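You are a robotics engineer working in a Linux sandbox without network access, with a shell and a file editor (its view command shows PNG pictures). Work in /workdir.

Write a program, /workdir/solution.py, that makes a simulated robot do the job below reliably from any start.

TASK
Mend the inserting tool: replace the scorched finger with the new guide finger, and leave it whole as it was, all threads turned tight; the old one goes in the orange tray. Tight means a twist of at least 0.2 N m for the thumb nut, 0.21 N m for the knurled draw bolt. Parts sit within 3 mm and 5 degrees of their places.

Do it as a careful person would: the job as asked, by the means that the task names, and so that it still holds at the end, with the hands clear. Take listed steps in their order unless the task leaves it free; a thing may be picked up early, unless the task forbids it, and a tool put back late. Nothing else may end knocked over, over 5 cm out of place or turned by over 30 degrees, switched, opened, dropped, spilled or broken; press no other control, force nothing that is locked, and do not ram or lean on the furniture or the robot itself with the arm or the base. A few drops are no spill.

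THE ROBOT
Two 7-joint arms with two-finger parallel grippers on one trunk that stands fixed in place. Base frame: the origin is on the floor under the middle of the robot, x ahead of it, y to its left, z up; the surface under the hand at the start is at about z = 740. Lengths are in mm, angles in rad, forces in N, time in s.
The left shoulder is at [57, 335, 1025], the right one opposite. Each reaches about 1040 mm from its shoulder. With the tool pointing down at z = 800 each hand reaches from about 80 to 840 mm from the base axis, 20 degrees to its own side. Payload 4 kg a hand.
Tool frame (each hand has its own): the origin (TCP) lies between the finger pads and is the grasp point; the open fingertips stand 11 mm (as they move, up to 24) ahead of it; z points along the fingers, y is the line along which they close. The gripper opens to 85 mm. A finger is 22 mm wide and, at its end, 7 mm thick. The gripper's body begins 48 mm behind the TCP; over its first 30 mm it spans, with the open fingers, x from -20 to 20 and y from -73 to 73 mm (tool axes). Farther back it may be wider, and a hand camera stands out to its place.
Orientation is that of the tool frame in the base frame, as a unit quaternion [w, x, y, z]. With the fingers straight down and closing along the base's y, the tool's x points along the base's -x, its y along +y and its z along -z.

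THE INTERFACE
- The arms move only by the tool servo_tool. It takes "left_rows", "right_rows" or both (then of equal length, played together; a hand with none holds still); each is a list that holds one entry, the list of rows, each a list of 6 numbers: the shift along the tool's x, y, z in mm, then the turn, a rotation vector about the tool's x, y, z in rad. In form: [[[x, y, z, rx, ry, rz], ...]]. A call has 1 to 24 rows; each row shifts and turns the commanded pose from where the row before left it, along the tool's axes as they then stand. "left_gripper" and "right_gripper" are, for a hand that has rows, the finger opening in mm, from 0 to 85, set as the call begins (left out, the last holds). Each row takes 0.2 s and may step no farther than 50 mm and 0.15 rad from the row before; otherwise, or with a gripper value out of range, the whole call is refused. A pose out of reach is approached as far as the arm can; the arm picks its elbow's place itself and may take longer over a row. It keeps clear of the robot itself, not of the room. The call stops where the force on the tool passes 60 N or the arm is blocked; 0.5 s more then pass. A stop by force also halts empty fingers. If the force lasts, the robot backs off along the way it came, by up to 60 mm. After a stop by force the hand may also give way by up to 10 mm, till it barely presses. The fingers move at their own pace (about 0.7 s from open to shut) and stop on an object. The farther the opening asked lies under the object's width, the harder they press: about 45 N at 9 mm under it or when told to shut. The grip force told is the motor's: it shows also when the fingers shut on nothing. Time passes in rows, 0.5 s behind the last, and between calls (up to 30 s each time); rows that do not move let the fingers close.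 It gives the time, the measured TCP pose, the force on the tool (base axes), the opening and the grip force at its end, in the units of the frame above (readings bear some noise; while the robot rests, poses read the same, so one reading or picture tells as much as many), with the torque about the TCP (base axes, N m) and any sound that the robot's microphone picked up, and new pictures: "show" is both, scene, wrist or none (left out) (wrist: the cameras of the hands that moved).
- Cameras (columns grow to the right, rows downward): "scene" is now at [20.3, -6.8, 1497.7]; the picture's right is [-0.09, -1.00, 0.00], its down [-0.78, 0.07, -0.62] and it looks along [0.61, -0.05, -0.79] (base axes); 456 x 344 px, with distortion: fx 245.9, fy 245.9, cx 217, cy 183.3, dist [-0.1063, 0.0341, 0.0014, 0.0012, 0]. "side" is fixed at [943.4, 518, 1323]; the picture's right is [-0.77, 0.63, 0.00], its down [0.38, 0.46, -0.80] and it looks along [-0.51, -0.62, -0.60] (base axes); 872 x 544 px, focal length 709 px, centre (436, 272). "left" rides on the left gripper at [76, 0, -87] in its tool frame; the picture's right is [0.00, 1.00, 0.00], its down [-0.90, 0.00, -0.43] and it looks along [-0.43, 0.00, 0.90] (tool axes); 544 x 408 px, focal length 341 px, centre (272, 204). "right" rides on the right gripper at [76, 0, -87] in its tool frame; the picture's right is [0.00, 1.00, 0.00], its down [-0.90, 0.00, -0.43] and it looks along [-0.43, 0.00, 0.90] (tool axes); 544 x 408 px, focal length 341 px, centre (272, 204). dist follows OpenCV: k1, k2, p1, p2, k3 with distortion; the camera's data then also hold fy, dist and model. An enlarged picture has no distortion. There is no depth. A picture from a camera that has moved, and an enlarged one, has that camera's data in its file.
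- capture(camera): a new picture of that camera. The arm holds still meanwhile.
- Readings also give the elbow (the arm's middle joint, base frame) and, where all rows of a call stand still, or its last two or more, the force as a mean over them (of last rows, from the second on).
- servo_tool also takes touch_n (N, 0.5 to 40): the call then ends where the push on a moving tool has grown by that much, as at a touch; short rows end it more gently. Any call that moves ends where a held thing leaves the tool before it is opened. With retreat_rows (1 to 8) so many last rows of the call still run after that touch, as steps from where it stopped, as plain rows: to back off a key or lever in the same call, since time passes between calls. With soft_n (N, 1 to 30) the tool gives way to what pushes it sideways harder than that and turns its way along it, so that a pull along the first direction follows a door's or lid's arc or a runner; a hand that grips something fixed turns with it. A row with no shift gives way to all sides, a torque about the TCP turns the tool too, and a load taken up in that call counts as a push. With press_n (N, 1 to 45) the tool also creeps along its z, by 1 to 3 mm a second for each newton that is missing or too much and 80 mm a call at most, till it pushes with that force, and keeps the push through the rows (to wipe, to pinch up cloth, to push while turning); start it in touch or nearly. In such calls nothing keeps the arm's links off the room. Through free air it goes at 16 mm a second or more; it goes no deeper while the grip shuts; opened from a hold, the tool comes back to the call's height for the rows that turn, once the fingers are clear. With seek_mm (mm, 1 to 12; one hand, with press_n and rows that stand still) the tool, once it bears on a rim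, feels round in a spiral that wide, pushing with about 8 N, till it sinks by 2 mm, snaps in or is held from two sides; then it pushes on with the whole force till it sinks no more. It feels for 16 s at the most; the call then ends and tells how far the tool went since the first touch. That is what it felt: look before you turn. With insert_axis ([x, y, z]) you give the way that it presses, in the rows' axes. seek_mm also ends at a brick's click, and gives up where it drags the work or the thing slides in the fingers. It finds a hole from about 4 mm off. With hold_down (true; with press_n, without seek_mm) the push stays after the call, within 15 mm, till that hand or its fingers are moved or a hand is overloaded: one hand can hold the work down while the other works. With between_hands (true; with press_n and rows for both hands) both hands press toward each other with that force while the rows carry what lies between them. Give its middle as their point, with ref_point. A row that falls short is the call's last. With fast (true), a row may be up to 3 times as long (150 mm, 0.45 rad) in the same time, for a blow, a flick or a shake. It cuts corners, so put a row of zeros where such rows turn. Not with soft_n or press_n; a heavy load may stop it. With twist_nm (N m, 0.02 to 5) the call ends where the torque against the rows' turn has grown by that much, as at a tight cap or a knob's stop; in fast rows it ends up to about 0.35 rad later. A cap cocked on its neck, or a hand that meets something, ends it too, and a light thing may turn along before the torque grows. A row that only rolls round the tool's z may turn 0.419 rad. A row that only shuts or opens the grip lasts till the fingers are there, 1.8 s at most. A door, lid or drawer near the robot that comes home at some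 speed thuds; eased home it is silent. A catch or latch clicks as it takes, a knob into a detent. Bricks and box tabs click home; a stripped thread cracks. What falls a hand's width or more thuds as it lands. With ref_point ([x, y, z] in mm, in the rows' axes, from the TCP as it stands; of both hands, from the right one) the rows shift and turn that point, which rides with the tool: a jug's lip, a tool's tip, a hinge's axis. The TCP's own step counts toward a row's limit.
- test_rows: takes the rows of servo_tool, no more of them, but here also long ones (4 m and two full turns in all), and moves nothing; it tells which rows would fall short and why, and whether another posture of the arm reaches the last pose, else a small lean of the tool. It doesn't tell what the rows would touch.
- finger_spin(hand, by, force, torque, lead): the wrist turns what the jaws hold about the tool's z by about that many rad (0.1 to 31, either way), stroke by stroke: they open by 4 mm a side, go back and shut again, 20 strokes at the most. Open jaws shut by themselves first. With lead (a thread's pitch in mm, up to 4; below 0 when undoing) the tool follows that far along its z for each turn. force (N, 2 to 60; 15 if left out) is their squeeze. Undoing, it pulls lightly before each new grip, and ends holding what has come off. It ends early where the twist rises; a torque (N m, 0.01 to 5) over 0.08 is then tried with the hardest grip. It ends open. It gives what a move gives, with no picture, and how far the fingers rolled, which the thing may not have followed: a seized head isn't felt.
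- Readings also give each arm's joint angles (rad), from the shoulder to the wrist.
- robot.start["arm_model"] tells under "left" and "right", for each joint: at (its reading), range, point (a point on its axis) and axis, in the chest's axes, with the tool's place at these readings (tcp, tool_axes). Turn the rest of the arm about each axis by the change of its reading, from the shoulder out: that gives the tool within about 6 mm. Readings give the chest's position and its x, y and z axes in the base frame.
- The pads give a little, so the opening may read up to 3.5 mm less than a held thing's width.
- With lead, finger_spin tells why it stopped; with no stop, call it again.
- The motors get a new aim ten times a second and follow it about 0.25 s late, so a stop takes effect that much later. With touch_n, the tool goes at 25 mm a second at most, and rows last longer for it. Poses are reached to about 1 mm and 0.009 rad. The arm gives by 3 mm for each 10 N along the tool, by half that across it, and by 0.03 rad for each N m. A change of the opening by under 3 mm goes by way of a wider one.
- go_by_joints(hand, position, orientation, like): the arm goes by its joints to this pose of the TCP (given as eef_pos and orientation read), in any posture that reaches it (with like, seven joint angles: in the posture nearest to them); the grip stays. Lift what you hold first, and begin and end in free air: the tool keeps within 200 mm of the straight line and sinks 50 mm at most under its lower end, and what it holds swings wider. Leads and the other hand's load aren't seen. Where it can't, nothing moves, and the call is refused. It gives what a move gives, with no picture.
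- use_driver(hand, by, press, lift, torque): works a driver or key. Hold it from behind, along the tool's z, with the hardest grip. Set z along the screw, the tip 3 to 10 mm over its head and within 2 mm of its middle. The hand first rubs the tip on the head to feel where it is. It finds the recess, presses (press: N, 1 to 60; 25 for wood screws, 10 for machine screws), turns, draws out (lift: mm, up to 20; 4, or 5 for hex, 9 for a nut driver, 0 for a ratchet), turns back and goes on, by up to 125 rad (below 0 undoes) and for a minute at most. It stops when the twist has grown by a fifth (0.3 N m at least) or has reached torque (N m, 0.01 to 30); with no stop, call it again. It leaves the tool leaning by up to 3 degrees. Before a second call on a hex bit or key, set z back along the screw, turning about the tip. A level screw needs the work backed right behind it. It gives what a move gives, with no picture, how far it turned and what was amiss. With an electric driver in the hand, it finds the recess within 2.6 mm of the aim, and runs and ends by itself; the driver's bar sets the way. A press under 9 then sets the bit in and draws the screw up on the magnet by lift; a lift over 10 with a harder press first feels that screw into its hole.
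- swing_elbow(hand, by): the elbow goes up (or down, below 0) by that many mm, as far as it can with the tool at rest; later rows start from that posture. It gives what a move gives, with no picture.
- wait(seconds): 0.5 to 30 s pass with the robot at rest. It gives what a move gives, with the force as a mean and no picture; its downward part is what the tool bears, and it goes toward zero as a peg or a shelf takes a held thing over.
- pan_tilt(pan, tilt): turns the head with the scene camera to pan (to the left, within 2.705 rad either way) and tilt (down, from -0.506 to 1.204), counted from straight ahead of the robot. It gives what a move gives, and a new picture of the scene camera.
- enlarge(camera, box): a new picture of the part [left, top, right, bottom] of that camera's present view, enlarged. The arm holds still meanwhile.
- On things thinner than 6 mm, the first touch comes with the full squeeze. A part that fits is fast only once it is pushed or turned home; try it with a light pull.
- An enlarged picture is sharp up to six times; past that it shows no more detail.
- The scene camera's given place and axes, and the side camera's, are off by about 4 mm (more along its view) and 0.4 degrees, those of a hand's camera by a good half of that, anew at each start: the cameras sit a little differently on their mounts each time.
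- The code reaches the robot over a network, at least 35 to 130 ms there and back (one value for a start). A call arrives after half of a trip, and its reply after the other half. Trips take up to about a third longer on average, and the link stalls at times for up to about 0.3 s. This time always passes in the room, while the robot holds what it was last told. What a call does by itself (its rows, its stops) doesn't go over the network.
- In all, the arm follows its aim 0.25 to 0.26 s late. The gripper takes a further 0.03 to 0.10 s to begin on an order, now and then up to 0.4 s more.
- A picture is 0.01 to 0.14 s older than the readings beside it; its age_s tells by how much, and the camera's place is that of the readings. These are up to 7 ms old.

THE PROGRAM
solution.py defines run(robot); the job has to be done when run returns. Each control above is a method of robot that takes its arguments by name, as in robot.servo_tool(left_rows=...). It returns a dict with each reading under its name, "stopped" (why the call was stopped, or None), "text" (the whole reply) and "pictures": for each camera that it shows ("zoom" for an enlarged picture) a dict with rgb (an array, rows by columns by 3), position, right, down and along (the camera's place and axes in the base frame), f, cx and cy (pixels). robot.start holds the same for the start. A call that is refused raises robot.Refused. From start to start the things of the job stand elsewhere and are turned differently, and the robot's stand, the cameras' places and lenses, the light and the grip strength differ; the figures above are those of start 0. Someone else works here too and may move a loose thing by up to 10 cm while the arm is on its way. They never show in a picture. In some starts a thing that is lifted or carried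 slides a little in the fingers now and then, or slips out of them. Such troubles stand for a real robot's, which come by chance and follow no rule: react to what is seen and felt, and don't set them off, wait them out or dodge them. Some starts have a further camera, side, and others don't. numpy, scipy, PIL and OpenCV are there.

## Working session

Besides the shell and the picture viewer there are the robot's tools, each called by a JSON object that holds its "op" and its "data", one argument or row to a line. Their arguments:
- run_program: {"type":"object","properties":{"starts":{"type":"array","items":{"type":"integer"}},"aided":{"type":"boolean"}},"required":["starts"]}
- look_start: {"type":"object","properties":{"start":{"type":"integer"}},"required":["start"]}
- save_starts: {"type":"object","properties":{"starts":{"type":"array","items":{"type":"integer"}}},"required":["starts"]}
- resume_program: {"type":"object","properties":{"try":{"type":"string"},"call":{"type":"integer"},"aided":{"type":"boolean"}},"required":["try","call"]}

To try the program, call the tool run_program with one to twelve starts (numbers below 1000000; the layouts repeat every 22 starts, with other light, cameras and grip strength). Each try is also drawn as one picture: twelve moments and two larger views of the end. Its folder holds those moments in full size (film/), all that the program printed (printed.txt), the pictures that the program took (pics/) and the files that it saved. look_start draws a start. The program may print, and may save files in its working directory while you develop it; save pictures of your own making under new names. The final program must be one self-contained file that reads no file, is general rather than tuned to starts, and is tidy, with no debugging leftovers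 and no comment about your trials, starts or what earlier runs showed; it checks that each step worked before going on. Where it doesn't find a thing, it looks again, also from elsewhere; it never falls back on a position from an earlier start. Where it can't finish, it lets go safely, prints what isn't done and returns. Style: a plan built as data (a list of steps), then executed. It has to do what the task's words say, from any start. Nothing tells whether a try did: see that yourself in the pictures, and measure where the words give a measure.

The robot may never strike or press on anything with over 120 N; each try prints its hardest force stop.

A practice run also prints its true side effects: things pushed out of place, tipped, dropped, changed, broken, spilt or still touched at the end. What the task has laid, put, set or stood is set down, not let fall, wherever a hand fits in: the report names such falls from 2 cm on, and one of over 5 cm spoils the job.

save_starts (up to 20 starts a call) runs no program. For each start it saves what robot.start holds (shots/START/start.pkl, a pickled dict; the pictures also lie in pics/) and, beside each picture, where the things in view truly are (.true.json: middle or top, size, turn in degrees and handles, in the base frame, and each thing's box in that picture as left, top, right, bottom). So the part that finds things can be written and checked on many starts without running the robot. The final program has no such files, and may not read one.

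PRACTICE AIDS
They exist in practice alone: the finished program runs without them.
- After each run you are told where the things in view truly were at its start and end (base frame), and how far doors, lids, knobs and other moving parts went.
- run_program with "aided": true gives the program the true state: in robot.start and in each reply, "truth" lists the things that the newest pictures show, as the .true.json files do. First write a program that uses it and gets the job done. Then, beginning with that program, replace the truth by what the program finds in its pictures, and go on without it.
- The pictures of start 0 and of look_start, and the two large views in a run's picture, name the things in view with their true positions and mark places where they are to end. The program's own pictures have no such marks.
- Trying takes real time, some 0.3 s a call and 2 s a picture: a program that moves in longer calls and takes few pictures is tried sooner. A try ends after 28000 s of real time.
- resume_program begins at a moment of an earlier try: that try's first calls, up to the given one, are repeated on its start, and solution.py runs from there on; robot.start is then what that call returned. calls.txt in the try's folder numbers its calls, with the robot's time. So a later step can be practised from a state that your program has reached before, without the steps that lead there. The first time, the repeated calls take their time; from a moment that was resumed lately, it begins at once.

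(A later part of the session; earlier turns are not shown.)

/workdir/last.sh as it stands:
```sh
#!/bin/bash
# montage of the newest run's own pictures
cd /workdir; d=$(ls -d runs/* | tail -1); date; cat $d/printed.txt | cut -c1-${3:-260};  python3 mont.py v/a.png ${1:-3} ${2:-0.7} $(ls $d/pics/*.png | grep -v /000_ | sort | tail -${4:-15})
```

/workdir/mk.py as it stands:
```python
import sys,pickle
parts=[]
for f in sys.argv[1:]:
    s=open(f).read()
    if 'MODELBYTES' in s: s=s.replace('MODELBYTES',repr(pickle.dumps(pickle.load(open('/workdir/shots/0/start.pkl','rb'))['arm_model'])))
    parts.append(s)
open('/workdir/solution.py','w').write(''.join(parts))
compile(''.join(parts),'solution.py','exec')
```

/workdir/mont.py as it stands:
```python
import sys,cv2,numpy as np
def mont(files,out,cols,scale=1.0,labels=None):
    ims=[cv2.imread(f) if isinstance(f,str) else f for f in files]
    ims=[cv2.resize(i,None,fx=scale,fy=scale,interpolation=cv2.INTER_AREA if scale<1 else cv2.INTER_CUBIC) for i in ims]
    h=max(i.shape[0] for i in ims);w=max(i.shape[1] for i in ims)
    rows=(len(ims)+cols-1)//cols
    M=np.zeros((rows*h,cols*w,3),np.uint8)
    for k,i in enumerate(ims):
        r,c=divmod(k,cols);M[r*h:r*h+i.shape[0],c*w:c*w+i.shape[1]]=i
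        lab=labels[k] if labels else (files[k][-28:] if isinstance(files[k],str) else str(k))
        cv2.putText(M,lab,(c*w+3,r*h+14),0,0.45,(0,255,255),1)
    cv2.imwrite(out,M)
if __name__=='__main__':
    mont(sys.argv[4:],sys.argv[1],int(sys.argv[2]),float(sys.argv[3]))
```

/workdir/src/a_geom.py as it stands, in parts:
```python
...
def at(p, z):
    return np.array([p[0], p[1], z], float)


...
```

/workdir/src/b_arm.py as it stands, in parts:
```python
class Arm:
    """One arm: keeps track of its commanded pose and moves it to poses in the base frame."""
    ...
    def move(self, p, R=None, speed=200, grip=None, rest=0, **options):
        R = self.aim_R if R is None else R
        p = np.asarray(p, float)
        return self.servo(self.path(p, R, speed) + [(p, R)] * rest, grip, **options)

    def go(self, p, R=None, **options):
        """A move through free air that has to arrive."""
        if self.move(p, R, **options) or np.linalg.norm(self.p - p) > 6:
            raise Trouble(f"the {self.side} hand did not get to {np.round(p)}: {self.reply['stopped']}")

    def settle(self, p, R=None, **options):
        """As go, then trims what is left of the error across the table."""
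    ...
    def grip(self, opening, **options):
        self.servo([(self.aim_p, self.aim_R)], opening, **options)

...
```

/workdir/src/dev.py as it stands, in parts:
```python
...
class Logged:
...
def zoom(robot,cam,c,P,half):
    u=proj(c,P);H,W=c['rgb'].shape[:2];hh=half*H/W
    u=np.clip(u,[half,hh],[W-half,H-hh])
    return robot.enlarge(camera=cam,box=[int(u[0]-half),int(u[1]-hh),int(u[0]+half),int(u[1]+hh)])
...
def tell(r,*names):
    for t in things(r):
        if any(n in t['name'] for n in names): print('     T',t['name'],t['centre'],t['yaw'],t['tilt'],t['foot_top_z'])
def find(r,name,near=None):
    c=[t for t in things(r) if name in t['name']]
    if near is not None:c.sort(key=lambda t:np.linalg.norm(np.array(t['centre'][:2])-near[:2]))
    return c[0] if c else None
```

{"op": "resume_program", "data": {
  "try": "runs/011_start0",
  "call": 49,
  "aided": true
}}

```text
start 0: the program ran to its end; ended at 205 s after 16 calls; force stops 0; side effects: it stripper is still touched; picture: runs/012_start0/film.png
truly, at the start (base frame, mm): guide finger middle [605.0, 80.0, 797.0], turned -90.0 degrees; guide finger middle [622.0, 90.0, 797.0], turned -30.0 degrees; guide finger middle [622.0, 110.0, 797.0], turned 30.0 degrees; guide finger middle [605.0, 120.0, 797.0], turned 90.0 degrees; guide finger middle [665.0, -110.0, 783.0], turned -90.0 degrees; guide finger middle [588.0, 90.0, 797.0], turned -150.0 degrees; clamp ring middle [605.0, 100.0, 784.0], turned -90.0 degrees; bronze stripper middle [605.0, 100.0, 814.0], turned -90.0 degrees; guide cap middle [605.0, 100.0, 839.0], turned -90.0 degrees; thumb nut middle [605.0, 162.0, 798.0], turned -90.0 degrees; thumb nut middle [605.0, 38.0, 799.0], turned -90.0 degrees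; knurled draw bolt middle [605.0, 100.0, 818.0], turned -90.0 degrees; scorched finger middle [588.0, 110.0, 797.0], turned 150.0 degrees; orange tray top [564.0, -111.0, 744.0], turned -5.0 degrees; orange tray middle [564.0, -111.0, 755.0], turned -5.0 degrees; inserting tool leaflet middle [814.0, 70.0, 873.0], turned -83.0 degrees
truly, at the end (base frame, mm): guide finger middle [605.0, 80.0, 797.0], turned -90.0 degrees; guide finger middle [623.0, 90.0, 797.0], turned -30.0 degrees; guide finger middle [623.0, 110.0, 797.0], turned 30.0 degrees; guide finger middle [605.0, 121.0, 797.0], turned 90.0 degrees; guide finger middle [665.0, -110.0, 783.0], turned -90.0 degrees; guide finger middle [587.0, 90.0, 797.0], turned -150.0 degrees; clamp ring middle [605.0, 100.0, 784.0], turned -90.0 degrees; bronze stripper middle [605.0, 101.0, 883.0], turned -91.0 degrees; guide cap middle [450.0, 40.0, 750.0], turned -90.0 degrees; thumb nut middle [605.0, 162.0, 798.0], turned -90.0 degrees; thumb nut middle [605.0, 38.0, 799.0], turned -90.0 degrees; knurled draw bolt middle [611.0, 159.0, 845.0], turned 51.0 degrees; scorched finger middle [587.0, 110.0, 797.0], turned 150.0 degrees; orange tray top [564.0, -111.0, 744.0], turned -5.0 degrees; inserting tool leaflet middle [814.0, 70.0, 873.0], turned -83.0 degrees; orange tray middle [564.0, -111.0, 755.0], turned -5.0 degrees
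 servo l rows=3 show=wrist: p [605.7 100.3 887.2] lean [ 0.1 -0.1] yaw -90.2 F [ 0.1  0.  -1.2] T [-0.01, -0.03, -0.02] op 16.0 33.1 j7 0.997 el [ 365  265 1310]
     T bronze stripper [606.0, 100.0, 838.0] -91.0 0 [802.0, 874.0]
  #7 [194.7] servo l rows=3 show=wrist: p [605.2 100.5 892.1] lean [ 0.1 -0.1] yaw -90.2 F [-0.   0.  -1.4] T [0.01, 0.01, 0.02] op 16.0 34.0 j7 0.998 el [ 361  266 1313]
     T bronze stripper [605.0, 101.0, 843.0] -91.0 0 [807.0, 879.0]
  #8 [195.9] servo l rows=3 show=wrist: p [604.5 100.2 896.7] lean [ 0.1 -0.1] yaw -90.2 F [-0.2 -0.1 -1.4] T [0.03, 0.04, -0.04] op 16.0 34.0 j7 1.0 el [ 358  270 1312]
     T bronze stripper [604.0, 100.0, 848.0] -91.0 0 [812.0, 884.0]
  #9 [197.1] servo l rows=3 show=wrist: p [605.4 100.3 902.5] lean [ 0.1 -0.1] yaw -90.2 F [ 0.1 -0.2 -1.2] T [0.03, 0.03, 0.02] op 16.0 34.2 j7 1.002 el [ 357  267 1316]
     T bronze stripper [605.0, 101.0, 853.0] -91.0 0 [818.0, 889.0]
  #10 [198.3] servo l rows=3 show=wrist: p [605.4 100.5 907. ] lean [ 0.1 -0.1] yaw -90.2 F [ 0.   0.5 -1.6] T [0.02, 0.0, -0.01] op 16.0 34.0 j7 1.004 el [ 360  269 1314]
     T bronze stripper [605.0, 101.0, 858.0] -91.0 0 [822.0, 894.0]
  #11 [199.6] servo l rows=3 show=wrist: p [605.4 100.4 912. ] lean [ 0.1 -0.1] yaw -90.2 F [ 0.1 -0.  -1.6] T [0.02, -0.02, 0.01] op 16.0 34.1 j7 1.005 el [ 357  267 1318]
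     T bronze stripper [605.0, 101.0, 863.0] -91.0 0 [827.0, 899.0]
  #12 [200.8] servo l rows=3 show=wrist: p [605.2 100.6 917.1] lean [ 0.1 -0.1] yaw -90.2 F [-0.2  0.  -1.5] T [0.01, -0.01, -0.01] op 16.0 34.0 j7 1.007 el [ 355  269 1318]
     T bronze stripper [605.0, 101.0, 868.0] -91.0 0 [832.0, 904.0]
  #13 [202.0] servo l rows=3 show=wrist: p [605.2 100.8 921.7] lean [ 0.1 -0.1] yaw -90.2 F [-0.3  0.1 -1.2] T [-0.02, -0.01, -0.02] op 16.0 34.3 j7 1.009 el [ 352  268 1319]
     T bronze stripper [605.0, 101.0, 873.0] -91.0 0 [837.0, 908.0]
  #14 [203.3] servo l rows=3 show=wrist: p [605.2 100.7 927.1] lean [ 0.1 -0.1] yaw -90.2 F [-0.2  0.1 -1.4] T [0.01, 0.0, -0.02] op 16.0 33.7 j7 1.011 el [ 355  270 1321]
     T bronze stripper [605.0, 101.0, 878.0] -91.0 0 [842.0, 914.0]
  #15 [204.5] servo l rows=3 show=wrist: p [605.  100.8 932.6] lean [ 0.1 -0.1] yaw -90.2 F [ 0.2 -0.  -1.4] T [0.02, 0.02, 0.02] op 16.0 34.3 j7 1.012 el [ 351  268 1321]
     T bronze stripper [605.0, 101.0, 883.0] -91.0 0 [848.0, 919.0]
  #16 enlarge side [332, 268, 532, 392]
     T bronze stripper [605.0, 101.0, 883.0] -91.0 0 [848.0, 919.0]
```

```bash
cd /workdir; ./last.sh
```

```text
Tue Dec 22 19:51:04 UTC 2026
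  #1 capture side None
  #2 [188.3] servo l rows=3 show=wrist: p [605.7  99.9 867.5] lean [-0.  -0.2] yaw -90.2 F [-0.4  0.1 -1.1] T [0.0, 0.06, 0.0] op 16.0 33.9 j7 0.991 el [ 370  264 1302]
     T bronze stripper [606.0, 100.0, 818.0] -91.0 0 [782.0, 854.0]
  #3 [189.6] servo l rows=3 show=wrist: p [605.6  99.8 871.5] lean [ 0.1 -0.1] yaw -90.2 F [-0.3  0.5 -1.2] T [0.0, 0.01, 0.0] op 16.0 33.5 j7 0.991 el [ 367  263 1303]
     T bronze stripper [606.0, 100.0, 823.0] -91.0 0 [787.0, 858.0]
  #4 [191.0] servo l rows=3 show=wrist: p [605.9  99.7 877.4] lean [ 0.1 -0.1] yaw -90.2 F [-0.3  0.1 -1.6] T [0.0, 0.01, -0.01] op 16.0 34.2 j7 0.993 el [ 366  266 1306]
     T bronze stripper [606.0, 100.0, 828.0] -91.0 0 [793.0, 864.0]
  #5 [192.2] servo l rows=3 show=wrist: p [605.6 100.1 882. ] lean [ 0.1 -0.1] yaw -90.2 F [-0.1  0.  -1.3] T [0.01, 0.0, -0.02] op 16.0 33.6 j7 0.995 el [ 360  268 1305]
     T bronze stripper [605.0, 100.0, 833.0] -91.0 0 [797.0, 869.0]
  #6 [193.4] servo l rows=3 show=wrist: p [605.7 100.3 887.2] lean [ 0.1 -0.1] yaw -90.2 F [ 0.1  0.  -1.2] T [-0.01, -0.03, -0.02] op 16.0 33.1 j7 0.997 el [ 365  265 1310]
     T bronze stripper [606.0, 100.0, 838.0] -91.0 0 [802.0, 874.0]
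  #7 [194.7] servo l rows=3 show=wrist: p [605.2 100.5 892.1] lean [ 0.1 -0.1] yaw -90.2 F [-0.   0.  -1.4] T [0.01, 0.01, 0.02] op 16.0 34.0 j7 0.998 el [ 361  266 1313]
     T bronze stripper [605.0, 101.0, 843.0] -91.0 0 [807.0, 879.0]
  #8 [195.9] servo l rows=3 show=wrist: p [604.5 100.2 896.7] lean [ 0.1 -0.1] yaw -90.2 F [-0.2 -0.1 -1.4] T [0.03, 0.04, -0.04] op 16.0 34.0 j7 1.0 el [ 358  270 1312]
     T bronze stripper [604.0, 100.0, 848.0] -91.0 0 [812.0, 884.0]
  #9 [197.1] servo l rows=3 show=wrist: p [605.4 100.3 902.5] lean [ 0.1 -0.1] yaw -90.2 F [ 0.1 -0.2 -1.2] T [0.03, 0.03, 0.02] op 16.0 34.2 j7 1.002 el [ 357  267 1316]
     T bronze stripper [605.0, 101.0, 853.0] -91.0 0 [818.0, 889.0]
  #10 [198.3] servo l rows=3 show=wrist: p [605.4 100.5 907. ] lean [ 0.1 -0.1] yaw -90.2 F [ 0.   0.5 -1.6] T [0.02, 0.0, -0.01] op 16.0 34.0 j7 1.004 el [ 360  269 1314]
     T bronze stripper [605.0, 101.0, 858.0] -91.0 0 [822.0, 894.0]
  #11 [199.6] servo l rows=3 show=wrist: p [605.4 100.4 912. ] lean [ 0.1 -0.1] yaw -90.2 F [ 0.1 -0.  -1.6] T [0.02, -0.02, 0.01] op 16.0 34.1 j7 1.005 el [ 357  267 1318]
     T bronze stripper [605.0, 101.0, 863.0] -91.0 0 [827.0, 899.0]
  #12 [200.8] servo l rows=3 show=wrist: p [605.2 100.6 917.1] lean [ 0.1 -0.1] yaw -90.2 F [-0.2  0.  -1.5] T [0.01, -0.01, -0.01] op 16.0 34.0 j7 1.007 el [ 355  269 1318]
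     T bronze stripper [605.0, 101.0, 868.0] -91.0 0 [832.0, 904.0]
  #13 [202.0] servo l rows=3 show=wrist: p [605.2 100.8 921.7] lean [ 0.1 -0.1] yaw -90.2 F [-0.3  0.1 -1.2] T [-0.02, -0.01, -0.02] op 16.0 34.3 j7 1.009 el [ 352  268 1319]
     T bronze stripper [605.0, 101.0, 873.0] -91.0 0 [837.0, 908.0]
  #14 [203.3] servo l rows=3 show=wrist: p [605.2 100.7 927.1] lean [ 0.1 -0.1] yaw -90.2 F [-0.2  0.1 -1.4] T [0.01, 0.0, -0.02] op 16.0 33.7 j7 1.011 el [ 355  270 1321]
     T bronze stripper [605.0, 101.0, 878.0] -91.0 0 [842.0, 914.0]
  #15 [204.5] servo l rows=3 show=wrist: p [605.  100.8 932.6] lean [ 0.1 -0.1] yaw -90.2 F [ 0.2 -0.  -1.4] T [0.02, 0.02, 0.02] op 16.0 34.3 j7 1.012 el [ 351  268 1321]
     T bronze stripper [605.0, 101.0, 883.0] -91.0 0 [848.0, 919.0]
  #16 enlarge side [332, 268, 532, 392]
     T bronze stripper [605.0, 101.0, 883.0] -91.0 0 [848.0, 919.0]
```

```bash
cd /workdir; 
cat > e7.py <<'E'
def run(robot):
    robot=Logged(robot)
    L=Arm(robot,'left');side=robot.capture(camera='side')['pictures']['side']
    C=np.array([605,100,0.]);N=np.array([605,162,0.])
    sz=lambda P,h,*n:tell(zoom(robot,'side',side,P,h),*n)
    for i in range(5):
        L.move(at(C,932),speed=50,show='wrist');tell(L.reply,'strip')
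        if L.squeeze<5:
            L.go(at(C,880),grip=26);L.settle(at(C,862));L.grip(8);continue
        L.move(at(C,870),speed=50,show='wrist');tell(L.reply,'strip')
        L.move(at(C,855),speed=25,touch_n=4)
        L.grip(26);L.settle(at(C,862));L.grip(8)
E
python3 mk.py src/a_geom.py src/b_arm.py src/dev.py e7.py
```

```text
(no output)
```

{"op": "resume_program", "data": {
  "try": "runs/011_start0",
  "call": 49,
  "aided": true
}}

```text
start 0: the program ran to its end; ended at 232 s after 29 calls; force stops 0; side effects: it stripper is still touched; picture: runs/013_start0/film.png
truly, at the start (base frame, mm): guide finger middle [605.0, 80.0, 797.0], turned -90.0 degrees; guide finger middle [622.0, 90.0, 797.0], turned -30.0 degrees; guide finger middle [622.0, 110.0, 797.0], turned 30.0 degrees; guide finger middle [605.0, 120.0, 797.0], turned 90.0 degrees; guide finger middle [665.0, -110.0, 783.0], turned -90.0 degrees; guide finger middle [588.0, 90.0, 797.0], turned -150.0 degrees; clamp ring middle [605.0, 100.0, 784.0], turned -90.0 degrees; bronze stripper middle [605.0, 100.0, 814.0], turned -90.0 degrees; guide cap middle [605.0, 100.0, 839.0], turned -90.0 degrees; thumb nut middle [605.0, 162.0, 798.0], turned -90.0 degrees; thumb nut middle [605.0, 38.0, 799.0], turned -90.0 degrees; knurled draw bolt middle [605.0, 100.0, 818.0], turned -90.0 degrees; scorched finger middle [588.0, 110.0, 797.0], turned 150.0 degrees; orange tray top [564.0, -111.0, 744.0], turned -5.0 degrees; orange tray middle [564.0, -111.0, 755.0], turned -5.0 degrees; inserting tool leaflet middle [814.0, 70.0, 873.0], turned -83.0 degrees
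truly, at the end (base frame, mm): guide finger middle [605.0, 80.0, 797.0], turned -90.0 degrees; guide finger middle [623.0, 90.0, 797.0], turned -30.0 degrees; guide finger middle [623.0, 110.0, 797.0], turned 30.0 degrees; guide finger middle [605.0, 121.0, 797.0], turned 90.0 degrees; guide finger middle [665.0, -110.0, 783.0], turned -90.0 degrees; guide finger middle [587.0, 90.0, 797.0], turned -150.0 degrees; clamp ring middle [605.0, 100.0, 784.0], turned -90.0 degrees; bronze stripper middle [605.0, 100.0, 814.0], turned -92.0 degrees; guide cap middle [450.0, 40.0, 750.0], turned -90.0 degrees; thumb nut middle [605.0, 162.0, 798.0], turned -90.0 degrees; thumb nut middle [605.0, 38.0, 799.0], turned -90.0 degrees; knurled draw bolt middle [611.0, 159.0, 845.0], turned 52.0 degrees; scorched finger middle [587.0, 110.0, 797.0], turned 150.0 degrees; orange tray top [564.0, -111.0, 744.0], turned -5.0 degrees; inserting tool leaflet middle [814.0, 70.0, 873.0], turned -83.0 degrees; orange tray middle [564.0, -111.0, 755.0], turned -5.0 degrees
6.0 0.1 j7 0.993 el [ 372  264 1303]
  #18 [214.1] servo l rows=2: p [605.   99.9 861.6] lean [-0.2 -0.1] yaw -90.2 F [ 0.1 -0.1 -0.5] T [0.01, 0.01, 0.01] op 26.0 0.0 j7 0.993 el [ 372  264 1303]
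  #19 [215.8] servo l rows=1 gripper=8.0: p [605.   99.9 861.7] lean [-0.2 -0.1] yaw -90.2 F [-0.   0.  -0.1] T [-0.01, 0.01, -0.01] op 16.2 30.4 j7 0.993 el [ 372  264 1303]
  #20 [218.8] servo l rows=8 show=wrist: p [604.6 100.7 932.2] lean [-0.2 -0.1] yaw -90.2 F [ 0.4  0.6 -0.7] T [0.0, -0.01, -0.03] op 16.2 29.7 j7 1.016 el [ 351  269 1321]
     T bronze stripper [604.0, 101.0, 884.0] -91.0 0 [848.0, 920.0]
  #21 [220.8] servo l rows=7 show=wrist: p [605.2 100.1 870. ] lean [-0.2 -0.1] yaw -90.2 F [-0.2 -0.5 -0.6] T [0.02, 0.01, 0.03] op 16.2 30.0 j7 0.997 el [ 366  264 1303]
     T bronze stripper [605.0, 100.0, 822.0] -91.0 0 [786.0, 858.0]
  #22 [222.2] servo l rows=4 touch_n=4: p [604.7 100.1 861.7] lean [-0.2 -0.1] yaw -90.2 F [0.3 0.1 0.6] T [0.0, -0.04, 0.0] op 16.2 30.2 j7 0.993 el [ 369  262 1302] stopped in row 4 (left hand): the force on the tool changed by as much as was asked; the commanded pose now lies on the row's line
  #23 [223.2] servo l rows=1 gripper=26.0: p [604.7 100.1 861.7] lean [-0.2 -0.1] yaw -90.2 F [-0.1 -0.1 -0.2] T [0.01, 0.03, 0.0] op 26.1 0.1 j7 0.993 el [ 369  262 1302]
  #24 [224.2] servo l rows=2: p [604.7 100.1 861.7] lean [-0.2 -0.1] yaw -90.2 F [ 0.2  0.1 -0.3] T [0.0, 0.0, 0.02] op 26.1 0.0 j7 0.993 el [ 369  262 1302]
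  #25 [226.0] servo l rows=1 gripper=8.0: p [604.7 100.1 861.8] lean [-0.2 -0.1] yaw -90.2 F [ 0.1  0.  -0.1] T [0.02, 0.01, -0.01] op 15.8 30.1 j7 0.993 el [ 369  262 1302]
  #26 [228.5] servo l rows=8 show=wrist: p [605.1  99.2 933.2] lean [-0.2 -0.1] yaw -90.2 F [ 0.5 -0.8  0. ] T [-0.04, -0.01, -0.02] op 8.3 0.0 j7 1.016 el [ 355  266 1320] stopped in row 8 (left hand): the held thing left the tool; the commanded pose is now the measured one
     T bronze stripper [605.0, 100.0, 814.0] -92.0 0 [778.0, 849.0]
  #27 [229.5] servo l rows=2 gripper=26.0: p [605.  100.6 878.9] lean [-0.3  0. ] yaw -90.2 F [ 1.4 -0.3  0.1] T [0.01, 0.01, 0.01] op 26.3 0.1 j7 1.0 el [ 364  264 1308]
  #28 [230.5] servo l rows=2: p [605.6  99.7 861.7] lean [-0.2 -0.1] yaw -90.2 F [-0.2  0.5  0.4] T [0.0, 0.01, -0.01] op 26.3 0.1 j7 0.995 el [ 370  264 1300]
  #29 [231.8] servo l rows=1 gripper=8.0: p [605.6  99.6 862. ] lean [-0.2 -0.1] yaw -90.2 F [0.1 0.  0.3] T [0.01, -0.04, 0.0] op 15.9 29.9 j7 0.995 el [ 372  265 1302]
```

```bash
cd /workdir; ./last.sh | grep -E "UTC|wrist|T bro|touch" | sed 's/ j7.*\] / /'
```

```text
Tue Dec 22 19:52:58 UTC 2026
  #2 [189.2] servo l rows=7 show=wrist: p [607.1 100.1 931.8] lean [ 0.1 -0.1] yaw -90.2 F [-0.2  0.1 -3.5] T [0.03, -0.01, 0.02] op 16.0 33.5 j7 1.014 el [ 352  268 1321]
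     T bronze stripper [607.0, 100.0, 883.0] -91.0 0 [847.0, 918.0]
  #3 [191.2] servo l rows=7 show=wrist: p [606.   99.9 869. ] lean [-0.  -0.2] yaw -90.2 F [-0.5  0.1 -0.8] T [-0.04, 0.05, -0.01] op 16.0 34.0 j7 0.993 el [ 366  264 1303]
     T bronze stripper [606.0, 100.0, 820.0] -91.0 0 [784.0, 856.0]
  #4 [192.5] servo l rows=3 touch_n=4: p [605.6 100.2 862.7] lean [ 0.1 -0.1] yaw -90.2 F [-0.2 -0.2 -0.1] T [-0.01, -0.01, -0.01] op 16.0 33.8 stopped in row 3 (left hand): the force on the tool changed by as much as was asked; the
  #8 [198.2] servo l rows=7 show=wrist: p [604.5  99.2 931.4] lean [-0.  -0.2] yaw -90.2 F [ 0.  -0.2 -1.8] T [-0.02, 0.01, 0.0] op 16.1 29.7 j7 1.011 el [ 349  266 1324]
     T bronze stripper [605.0, 99.0, 883.0] -91.0 0 [847.0, 919.0]
  #9 [201.0] servo l rows=7 show=wrist: p [605.2 100.4 869.4] lean [-0.  -0.2] yaw -90.2 F [ 0.2 -0.1 -2.5] T [-0.01, 0.01, 0.03] op 16.1 29.7 j7 0.993 el [ 365  265 1303]
     T bronze stripper [605.0, 101.0, 821.0] -91.0 0 [785.0, 857.0]
  #10 [202.5] servo l rows=3 touch_n=4: p [605.2  99.9 861.8] lean [ 0.1 -0.1] yaw -90.2 F [ 0.9  1.  -1.4] T [0.02, -0.02, 0.04] op 16.1 29.2 stopped in row 3 (left hand): the force on the tool changed by as much as was asked; the 
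  #14 [208.6] servo l rows=8 show=wrist: p [604.8  99.5 931.8] lean [ 0.1 -0.2] yaw -90.2 F [-0.5 -1.  -1. ] T [-0.03, -0.01, 0.02] op 15.8 29.6 j7 1.012 el [ 350  270 1322]
     T bronze stripper [605.0, 99.0, 884.0] -91.0 1 [848.0, 920.0]
  #15 [210.7] servo l rows=7 show=wrist: p [603.7 100.3 869.4] lean [ 0.1 -0.1] yaw -90.2 F [ 0.  -0.5 -1.9] T [-0.03, 0.02, -0.01] op 15.8 29.5 j7 0.991 el [ 367  264 1306]
     T bronze stripper [604.0, 100.0, 821.0] -91.0 1 [786.0, 857.0]
  #16 [212.0] servo l rows=3 touch_n=4: p [605.3  99.9 861.6] lean [ 0.2 -0.2] yaw -90.2 F [-0.2  0.1 -0.5] T [0.04, -0.01, 0.02] op 15.8 29.7 stopped in row 3 (left hand): the force on the tool changed by as much as was asked; the 
  #20 [218.8] servo l rows=8 show=wrist: p [604.6 100.7 932.2] lean [-0.2 -0.1] yaw -90.2 F [ 0.4  0.6 -0.7] T [0.0, -0.01, -0.03] op 16.2 29.7 j7 1.016 el [ 351  269 1321]
     T bronze stripper [604.0, 101.0, 884.0] -91.0 0 [848.0, 920.0]
  #21 [220.8] servo l rows=7 show=wrist: p [605.2 100.1 870. ] lean [-0.2 -0.1] yaw -90.2 F [-0.2 -0.5 -0.6] T [0.02, 0.01, 0.03] op 16.2 30.0 j7 0.997 el [ 366  264 1303]
     T bronze stripper [605.0, 100.0, 822.0] -91.0 0 [786.0, 858.0]
  #22 [222.2] servo l rows=4 touch_n=4: p [604.7 100.1 861.7] lean [-0.2 -0.1] yaw -90.2 F [0.3 0.1 0.6] T [0.0, -0.04, 0.0] op 16.2 30.2 stopped in row 4 (left hand): the force on the tool changed by as much as was asked; the comm
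  #26 [228.5] servo l rows=8 show=wrist: p [605.1  99.2 933.2] lean [-0.2 -0.1] yaw -90.2 F [ 0.5 -0.8  0. ] T [-0.04, -0.01, -0.02] op 8.3 0.0 stopped in row 8 (left hand): the held thing left the tool; the commanded pose is now t
     T bronze stripper [605.0, 100.0, 814.0] -92.0 0 [778.0, 849.0]
```

```bash
cd /workdir; 
cat > e7.py <<'E'
def run(robot):
    robot=Logged(robot)
    L=Arm(robot,'left');side=robot.capture(camera='side')['pictures']['side']
    C=np.array([605,100,0.]);N=np.array([605,162,0.])
    sz=lambda P,h,*n:tell(zoom(robot,'side',side,P,h),*n)
    for i in range(10):
        if L.move(at(C,932),speed=50,touch_n=7):
            sz(at(C,830),75,'strip','finger')
        if L.squeeze<5:
            L.go(at(C,880),grip=26);L.settle(at(C,862));L.grip(8);continue
        L.move(at(C,855),speed=25,touch_n=4)
        L.grip(26);L.settle(at(C,862));L.grip(8)
    L.move(at(C,935),speed=25,touch_n=7)
    for i in range(8):
        L.move(at(C+[-60,-60,0],940));L.move(at(C,935))
    sz(at(C,830),75,'strip')
E
python3 mk.py src/a_geom.py src/b_arm.py src/dev.py e7.py
```

```text
(no output)
```

{"op": "resume_program", "data": {
  "try": "runs/011_start0",
  "call": 49,
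  "aided": true
}}

```text
start 0: the program ran to its end; ended at 318 s after 69 calls; force stops 0; side effects: it stripper is still touched; picture: runs/014_start0/film.png
truly, at the start (base frame, mm): guide finger middle [605.0, 80.0, 797.0], turned -90.0 degrees; guide finger middle [622.0, 90.0, 797.0], turned -30.0 degrees; guide finger middle [622.0, 110.0, 797.0], turned 30.0 degrees; guide finger middle [605.0, 120.0, 797.0], turned 90.0 degrees; guide finger middle [665.0, -110.0, 783.0], turned -90.0 degrees; guide finger middle [588.0, 90.0, 797.0], turned -150.0 degrees; clamp ring middle [605.0, 100.0, 784.0], turned -90.0 degrees; bronze stripper middle [605.0, 100.0, 814.0], turned -90.0 degrees; guide cap middle [605.0, 100.0, 839.0], turned -90.0 degrees; thumb nut middle [605.0, 162.0, 798.0], turned -90.0 degrees; thumb nut middle [605.0, 38.0, 799.0], turned -90.0 degrees; knurled draw bolt middle [605.0, 100.0, 818.0], turned -90.0 degrees; scorched finger middle [588.0, 110.0, 797.0], turned 150.0 degrees; orange tray top [564.0, -111.0, 744.0], turned -5.0 degrees; orange tray middle [564.0, -111.0, 755.0], turned -5.0 degrees; inserting tool leaflet middle [814.0, 70.0, 873.0], turned -83.0 degrees
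truly, at the end (base frame, mm): guide finger middle [605.0, 80.0, 797.0], turned -90.0 degrees; guide finger middle [623.0, 90.0, 797.0], turned -30.0 degrees; guide finger middle [623.0, 111.0, 797.0], turned 30.0 degrees; guide finger middle [605.0, 121.0, 797.0], turned 90.0 degrees; guide finger middle [665.0, -110.0, 783.0], turned -90.0 degrees; guide finger middle [587.0, 90.0, 797.0], turned -150.0 degrees; clamp ring middle [605.0, 100.0, 784.0], turned -90.0 degrees; bronze stripper middle [605.0, 103.0, 881.0], turned -97.0 degrees; guide cap middle [450.0, 40.0, 750.0], turned -90.0 degrees; thumb nut middle [605.0, 162.0, 798.0], turned -90.0 degrees; thumb nut middle [605.0, 38.0, 799.0], turned -90.0 degrees; knurled draw bolt middle [611.0, 159.0, 845.0], turned 54.0 degrees; scorched finger middle [587.0, 111.0, 797.0], turned 150.0 degrees; orange tray top [564.0, -111.0, 744.0], turned -5.0 degrees; inserting tool leaflet middle [814.0, 70.0, 873.0], turned -83.0 degrees; orange tray middle [564.0, -111.0, 755.0], turned -5.0 degrees
1.2 934.8] lean [-0.2 -0.1] yaw -90.2 F [ 0.5  1.2 -1.6] T [0.01, 0.01, -0.01] op 16.1 29.3 j7 1.021 el [ 351  267 1324]
  #55 [300.3] servo l rows=3: p [544.6  41.  939.3] lean [-0.2  0. ] yaw -90.2 F [-0.4  1.4 -1.8] T [-0.01, 0.0, 0.01] op 16.1 29.4 j7 0.869 el [ 322  242 1344]
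  #56 [301.6] servo l rows=3: p [605.7  98.7 935.2] lean [-0.2 -0.2] yaw -90.2 F [-1.  -0.6 -1.3] T [0.04, -0.03, 0.02] op 16.1 30.0 j7 1.021 el [ 351  266 1324]
  #57 [302.8] servo l rows=3: p [544.8  38.6 940.6] lean [-0.2  0. ] yaw -90.2 F [-1.   0.7 -1. ] T [-0.06, 0.05, 0.03] op 16.1 29.5 j7 0.867 el [ 323  238 1340]
  #58 [304.1] servo l rows=3: p [604.   99.7 935.7] lean [-0.1 -0.1] yaw -90.2 F [ 0.6  0.2 -1.4] T [0.03, -0.04, -0.05] op 16.1 29.9 j7 1.019 el [ 349  265 1322]
  #59 [305.5] servo l rows=3: p [542.1  38.8 940.9] lean [-0.2 -0.1] yaw -90.2 F [ 0.4 -0.2 -2.4] T [0.0, -0.03, 0.01] op 16.1 29.9 j7 0.867 el [ 316  240 1343]
  #60 [306.7] servo l rows=3: p [604.2  99.9 934.7] lean [-0.3 -0.2] yaw -90.2 F [-0.1 -0.1 -2. ] T [0.05, -0.05, 0.01] op 16.1 29.6 j7 1.023 el [ 351  267 1323]
  #61 [307.9] servo l rows=3: p [544.1  41.3 941.1] lean [-0.2  0. ] yaw -90.1 F [ 0.   0.6 -1.4] T [-0.07, -0.01, 0.0] op 16.1 29.1 j7 0.871 el [ 319  239 1343]
  #62 [309.9] servo l rows=3: p [606.  101.2 937.1] lean [-0.2 -0.1] yaw -90.1 F [ 0.5 -0.4 -1.2] T [0.0, -0.01, -0.01] op 16.1 29.5 j7 1.026 el [ 349  266 1322]
  #63 [311.3] servo l rows=3: p [545.3  40.8 939.3] lean [-0.2 -0.1] yaw -90.1 F [ 0.4  0.1 -1.3] T [-0.01, 0.0, 0.03] op 16.1 29.9 j7 0.874 el [ 320  242 1343]
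  #64 [312.5] servo l rows=3: p [605.   99.  935.6] lean [-0.3 -0.2] yaw -90.2 F [-0.3 -0.2 -2.3] T [0.05, -0.03, -0.02] op 16.1 29.5 j7 1.023 el [ 350  267 1324]
  #65 [314.5] servo l rows=3: p [546.2  41.1 939.7] lean [-0.2 -0.2] yaw -90.2 F [-1.4 -0.3 -2.6] T [-0.01, -0.01, 0.03] op 16.1 29.2 j7 0.876 el [ 322  240 1342]
  #66 [315.7] servo l rows=3: p [605.8 101.  934.8] lean [-0.2 -0.2] yaw -90.2 F [ 0.1  0.1 -1.6] T [0.03, -0.03, -0.03] op 16.1 29.3 j7 1.026 el [ 349  269 1321]
  #67 [317.0] servo l rows=3: p [545.5  41.8 940.3] lean [-0.2  0. ] yaw -90.2 F [ 0.5  1.3 -2.2] T [-0.04, 0.02, -0.02] op 16.1 29.7 j7 0.874 el [ 319  238 1342]
  #68 [318.2] servo l rows=3: p [605.1 101.1 933.6] lean [-0.3 -0.2] yaw -90.2 F [-0.5 -1.  -1.3] T [0.02, -0.02, -0.02] op 16.1 30.0 j7 1.026 el [ 351  268 1324]
  #69 enlarge side [357, 298, 507, 391]
     T bronze stripper [605.0, 103.0, 881.0] -97.0 1 [846.0, 917.0]
```

```bash
cd /workdir; ./last.sh | grep -E "UTC|T bro|touch_n=7|left the" | sed 's/ j7.*\] / /'
```

```text
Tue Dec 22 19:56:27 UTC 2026
  #2 [190.6] servo l rows=7 touch_n=7: p [606.9 100.1 932.2] lean [ 0.1 -0.1] yaw -90.2 F [-0.2  0.1 -3.1] T [0.03, -0.01, 0.02] op 16.0 33.5 j7 1.014 el [ 351  268 1321]
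  #7 [201.6] servo l rows=7 touch_n=7: p [604.6  99.9 932. ] lean [ 0.1 -0.2] yaw -90.2 F [ 0.1 -0.4 -1.5] T [0.01, -0.02, -0.05] op 15.9 29.5 j7 1.012 el [ 351  269 1326]
  #12 [212.7] servo l rows=8 touch_n=7: p [603.3  99.5 932.2] lean [-0.2 -0.2] yaw -90.1 F [ 0.6  0.4 -0.9] T [-0.01, 0.0, 0.02] op 15.9 29.8 j7 1.014 el [ 352  266 1325]
  #17 [224.0] servo l rows=8 touch_n=7: p [605.4  99.4 932.3] lean [-0.2 -0.2] yaw -90.1 F [-0.3 -0.3 -1.3] T [0.01, 0.02, -0.01] op 16.0 29.9 j7 1.016 el [ 351  268 1319]
  #22 [233.7] servo l rows=8 touch_n=7: p [604.6  99.7 890.4] lean [-0.2 -0.2] yaw -90.1 F [0.3 0.6 1.4] T [0.0, -0.02, -0.03] op 8.3 0.0 stopped in row 5 (left hand): the held thing left the tool; the commanded pose is now the mea
     T bronze stripper [605.0, 100.0, 814.0] -93.0 0 [778.0, 849.0]
  #27 [240.9] servo l rows=8 touch_n=7: p [605.8 100.1 932.4] lean [-0.2 -0.2] yaw -90.1 F [ 0.1  0.  -1.7] T [-0.02, -0.02, 0.02] op 16.1 29.4 j7 1.018 el [ 352  267 1320]
  #32 [252.3] servo l rows=8 touch_n=7: p [605.9  99.2 931.1] lean [-0.2 -0.2] yaw -90.1 F [-1.1  0.2 -2.1] T [0.02, -0.01, -0.02] op 16.1 29.4 j7 1.018 el [ 354  267 1321]
  #37 [263.4] servo l rows=7 touch_n=7: p [604.6 100.8 931.9] lean [-0.2 -0.2] yaw -90.1 F [ 0.7 -0.1 -2.1] T [0.02, 0.0, 0.04] op 16.0 29.2 j7 1.018 el [ 352  268 1323]
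  #42 [274.2] servo l rows=8 touch_n=7: p [605.3 100.4 932.5] lean [-0.2 -0.2] yaw -90.1 F [-0.5 -0.3 -2. ] T [-0.03, 0.01, -0.02] op 16.1 30.2 j7 1.019 el [ 351  265 1322]
  #47 [285.4] servo l rows=8 touch_n=7: p [605.6 100.6 930.1] lean [-0.2 -0.1] yaw -90.2 F [-0.1 -0.5 -0.9] T [0.02, 0.01, -0.01] op 16.1 30.0 j7 1.019 el [ 353  269 1322]
  #52 [296.5] servo l rows=15 touch_n=7: p [605.4 100.2 934.8] lean [-0.2 -0.1] yaw -90.2 F [ 0.7  1.2 -1.1] T [0.02, -0.03, 0.0] op 16.1 30.3 j7 1.021 el [ 351  267 1322]
     T bronze stripper [605.0, 103.0, 881.0] -97.0 1 [846.0, 917.0]
```

```bash
cd /workdir; 
cat > e7.py <<'E'
def run(robot):
    L=Arm(Logged(robot),'left');L.robot=robot
    robot.capture(camera='side')
    C=np.array([605,100,0.])
    def off():
        t=find(L.reply,'strip');return np.array(t['centre'])-L.p,t['tilt']
    out=[]
    for i in range(12):
        L.grip(0);t0=L.reply['time_s'];o0=off()[0];s=f'{i} op {L.opening} {L.squeeze}:'
        for k,z in enumerate([872,882,892,902]+[890,902]*5):
            L.move(at(C,z),speed=50)
            o,tl=off()
            if np.abs(o-o0).max()>1.3 or L.reply['stopped']:
                s+=f" [k{k} t{L.reply['time_s']-t0:.1f} z{L.p[2]:.0f} d{o-o0} tilt{tl} op{L.opening} {'LOST' if L.reply['stopped'] else ''}]";o0=o
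            if L.reply['stopped']:break
        print(s)
        if not L.reply['stopped']: L.move(at(C,855),speed=25,touch_n=4)
        L.grip(26);L.settle(at(C,862))
E
python3 mk.py src/a_geom.py src/b_arm.py src/dev.py e7.py
```

```text
(no output)
```

{"op": "resume_program", "data": {
  "try": "runs/011_start0",
  "call": 49,
  "aided": true
}}

```text
start 0: the program ran to its end; ended at 438 s after 220 calls; force stops 0; side effects: none; picture: runs/015_start0/film.png
truly, at the start (base frame, mm): guide finger middle [605.0, 80.0, 797.0], turned -90.0 degrees; guide finger middle [622.0, 90.0, 797.0], turned -30.0 degrees; guide finger middle [622.0, 110.0, 797.0], turned 30.0 degrees; guide finger middle [605.0, 120.0, 797.0], turned 90.0 degrees; guide finger middle [665.0, -110.0, 783.0], turned -90.0 degrees; guide finger middle [588.0, 90.0, 797.0], turned -150.0 degrees; clamp ring middle [605.0, 100.0, 784.0], turned -90.0 degrees; bronze stripper middle [605.0, 100.0, 814.0], turned -90.0 degrees; guide cap middle [605.0, 100.0, 839.0], turned -90.0 degrees; thumb nut middle [605.0, 162.0, 798.0], turned -90.0 degrees; thumb nut middle [605.0, 38.0, 799.0], turned -90.0 degrees; knurled draw bolt middle [605.0, 100.0, 818.0], turned -90.0 degrees; scorched finger middle [588.0, 110.0, 797.0], turned 150.0 degrees; orange tray top [564.0, -111.0, 744.0], turned -5.0 degrees; orange tray middle [564.0, -111.0, 755.0], turned -5.0 degrees; inserting tool leaflet middle [814.0, 70.0, 873.0], turned -83.0 degrees
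truly, at the end (base frame, mm): guide finger middle [605.0, 80.0, 797.0], turned -90.0 degrees; guide finger middle [623.0, 90.0, 797.0], turned -30.0 degrees; guide finger middle [623.0, 110.0, 797.0], turned 30.0 degrees; guide finger middle [605.0, 121.0, 797.0], turned 90.0 degrees; guide finger middle [665.0, -110.0, 783.0], turned -90.0 degrees; guide finger middle [587.0, 90.0, 797.0], turned -150.0 degrees; clamp ring middle [605.0, 100.0, 784.0], turned -90.0 degrees; bronze stripper middle [605.0, 101.0, 814.0], turned -95.0 degrees; guide cap middle [450.0, 40.0, 750.0], turned -90.0 degrees; thumb nut middle [605.0, 162.0, 798.0], turned -90.0 degrees; thumb nut middle [605.0, 38.0, 799.0], turned -90.0 degrees; knurled draw bolt middle [611.0, 158.0, 845.0], turned 60.0 degrees; scorched finger middle [587.0, 110.0, 797.0], turned 150.0 degrees; orange tray top [564.0, -111.0, 744.0], turned -5.0 degrees; inserting tool leaflet middle [814.0, 70.0, 873.0], turned -83.0 degrees; orange tray middle [564.0, -111.0, 755.0], turned -5.0 degrees
0 op 16.0 33.5:
1 op 16.1 45.2:
2 op 16.1 44.7:
3 op 15.7 44.8:
4 op 15.9 45.0:
5 op 16.2 44.9:
6 op 16.2 44.7: [k7 t8.0 z902 d[ 0.4  0.1 -1.5] tilt0 op16.2 ]
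7 op 15.9 45.0:
8 op 15.8 44.8:
9 op 16.1 45.1:
10 op 16.0 44.5: [k1 t2.0 z882 d[-0.3 -0.5 -1.9] tilt0 op16.0 ]
11 op 15.8 44.6:
```

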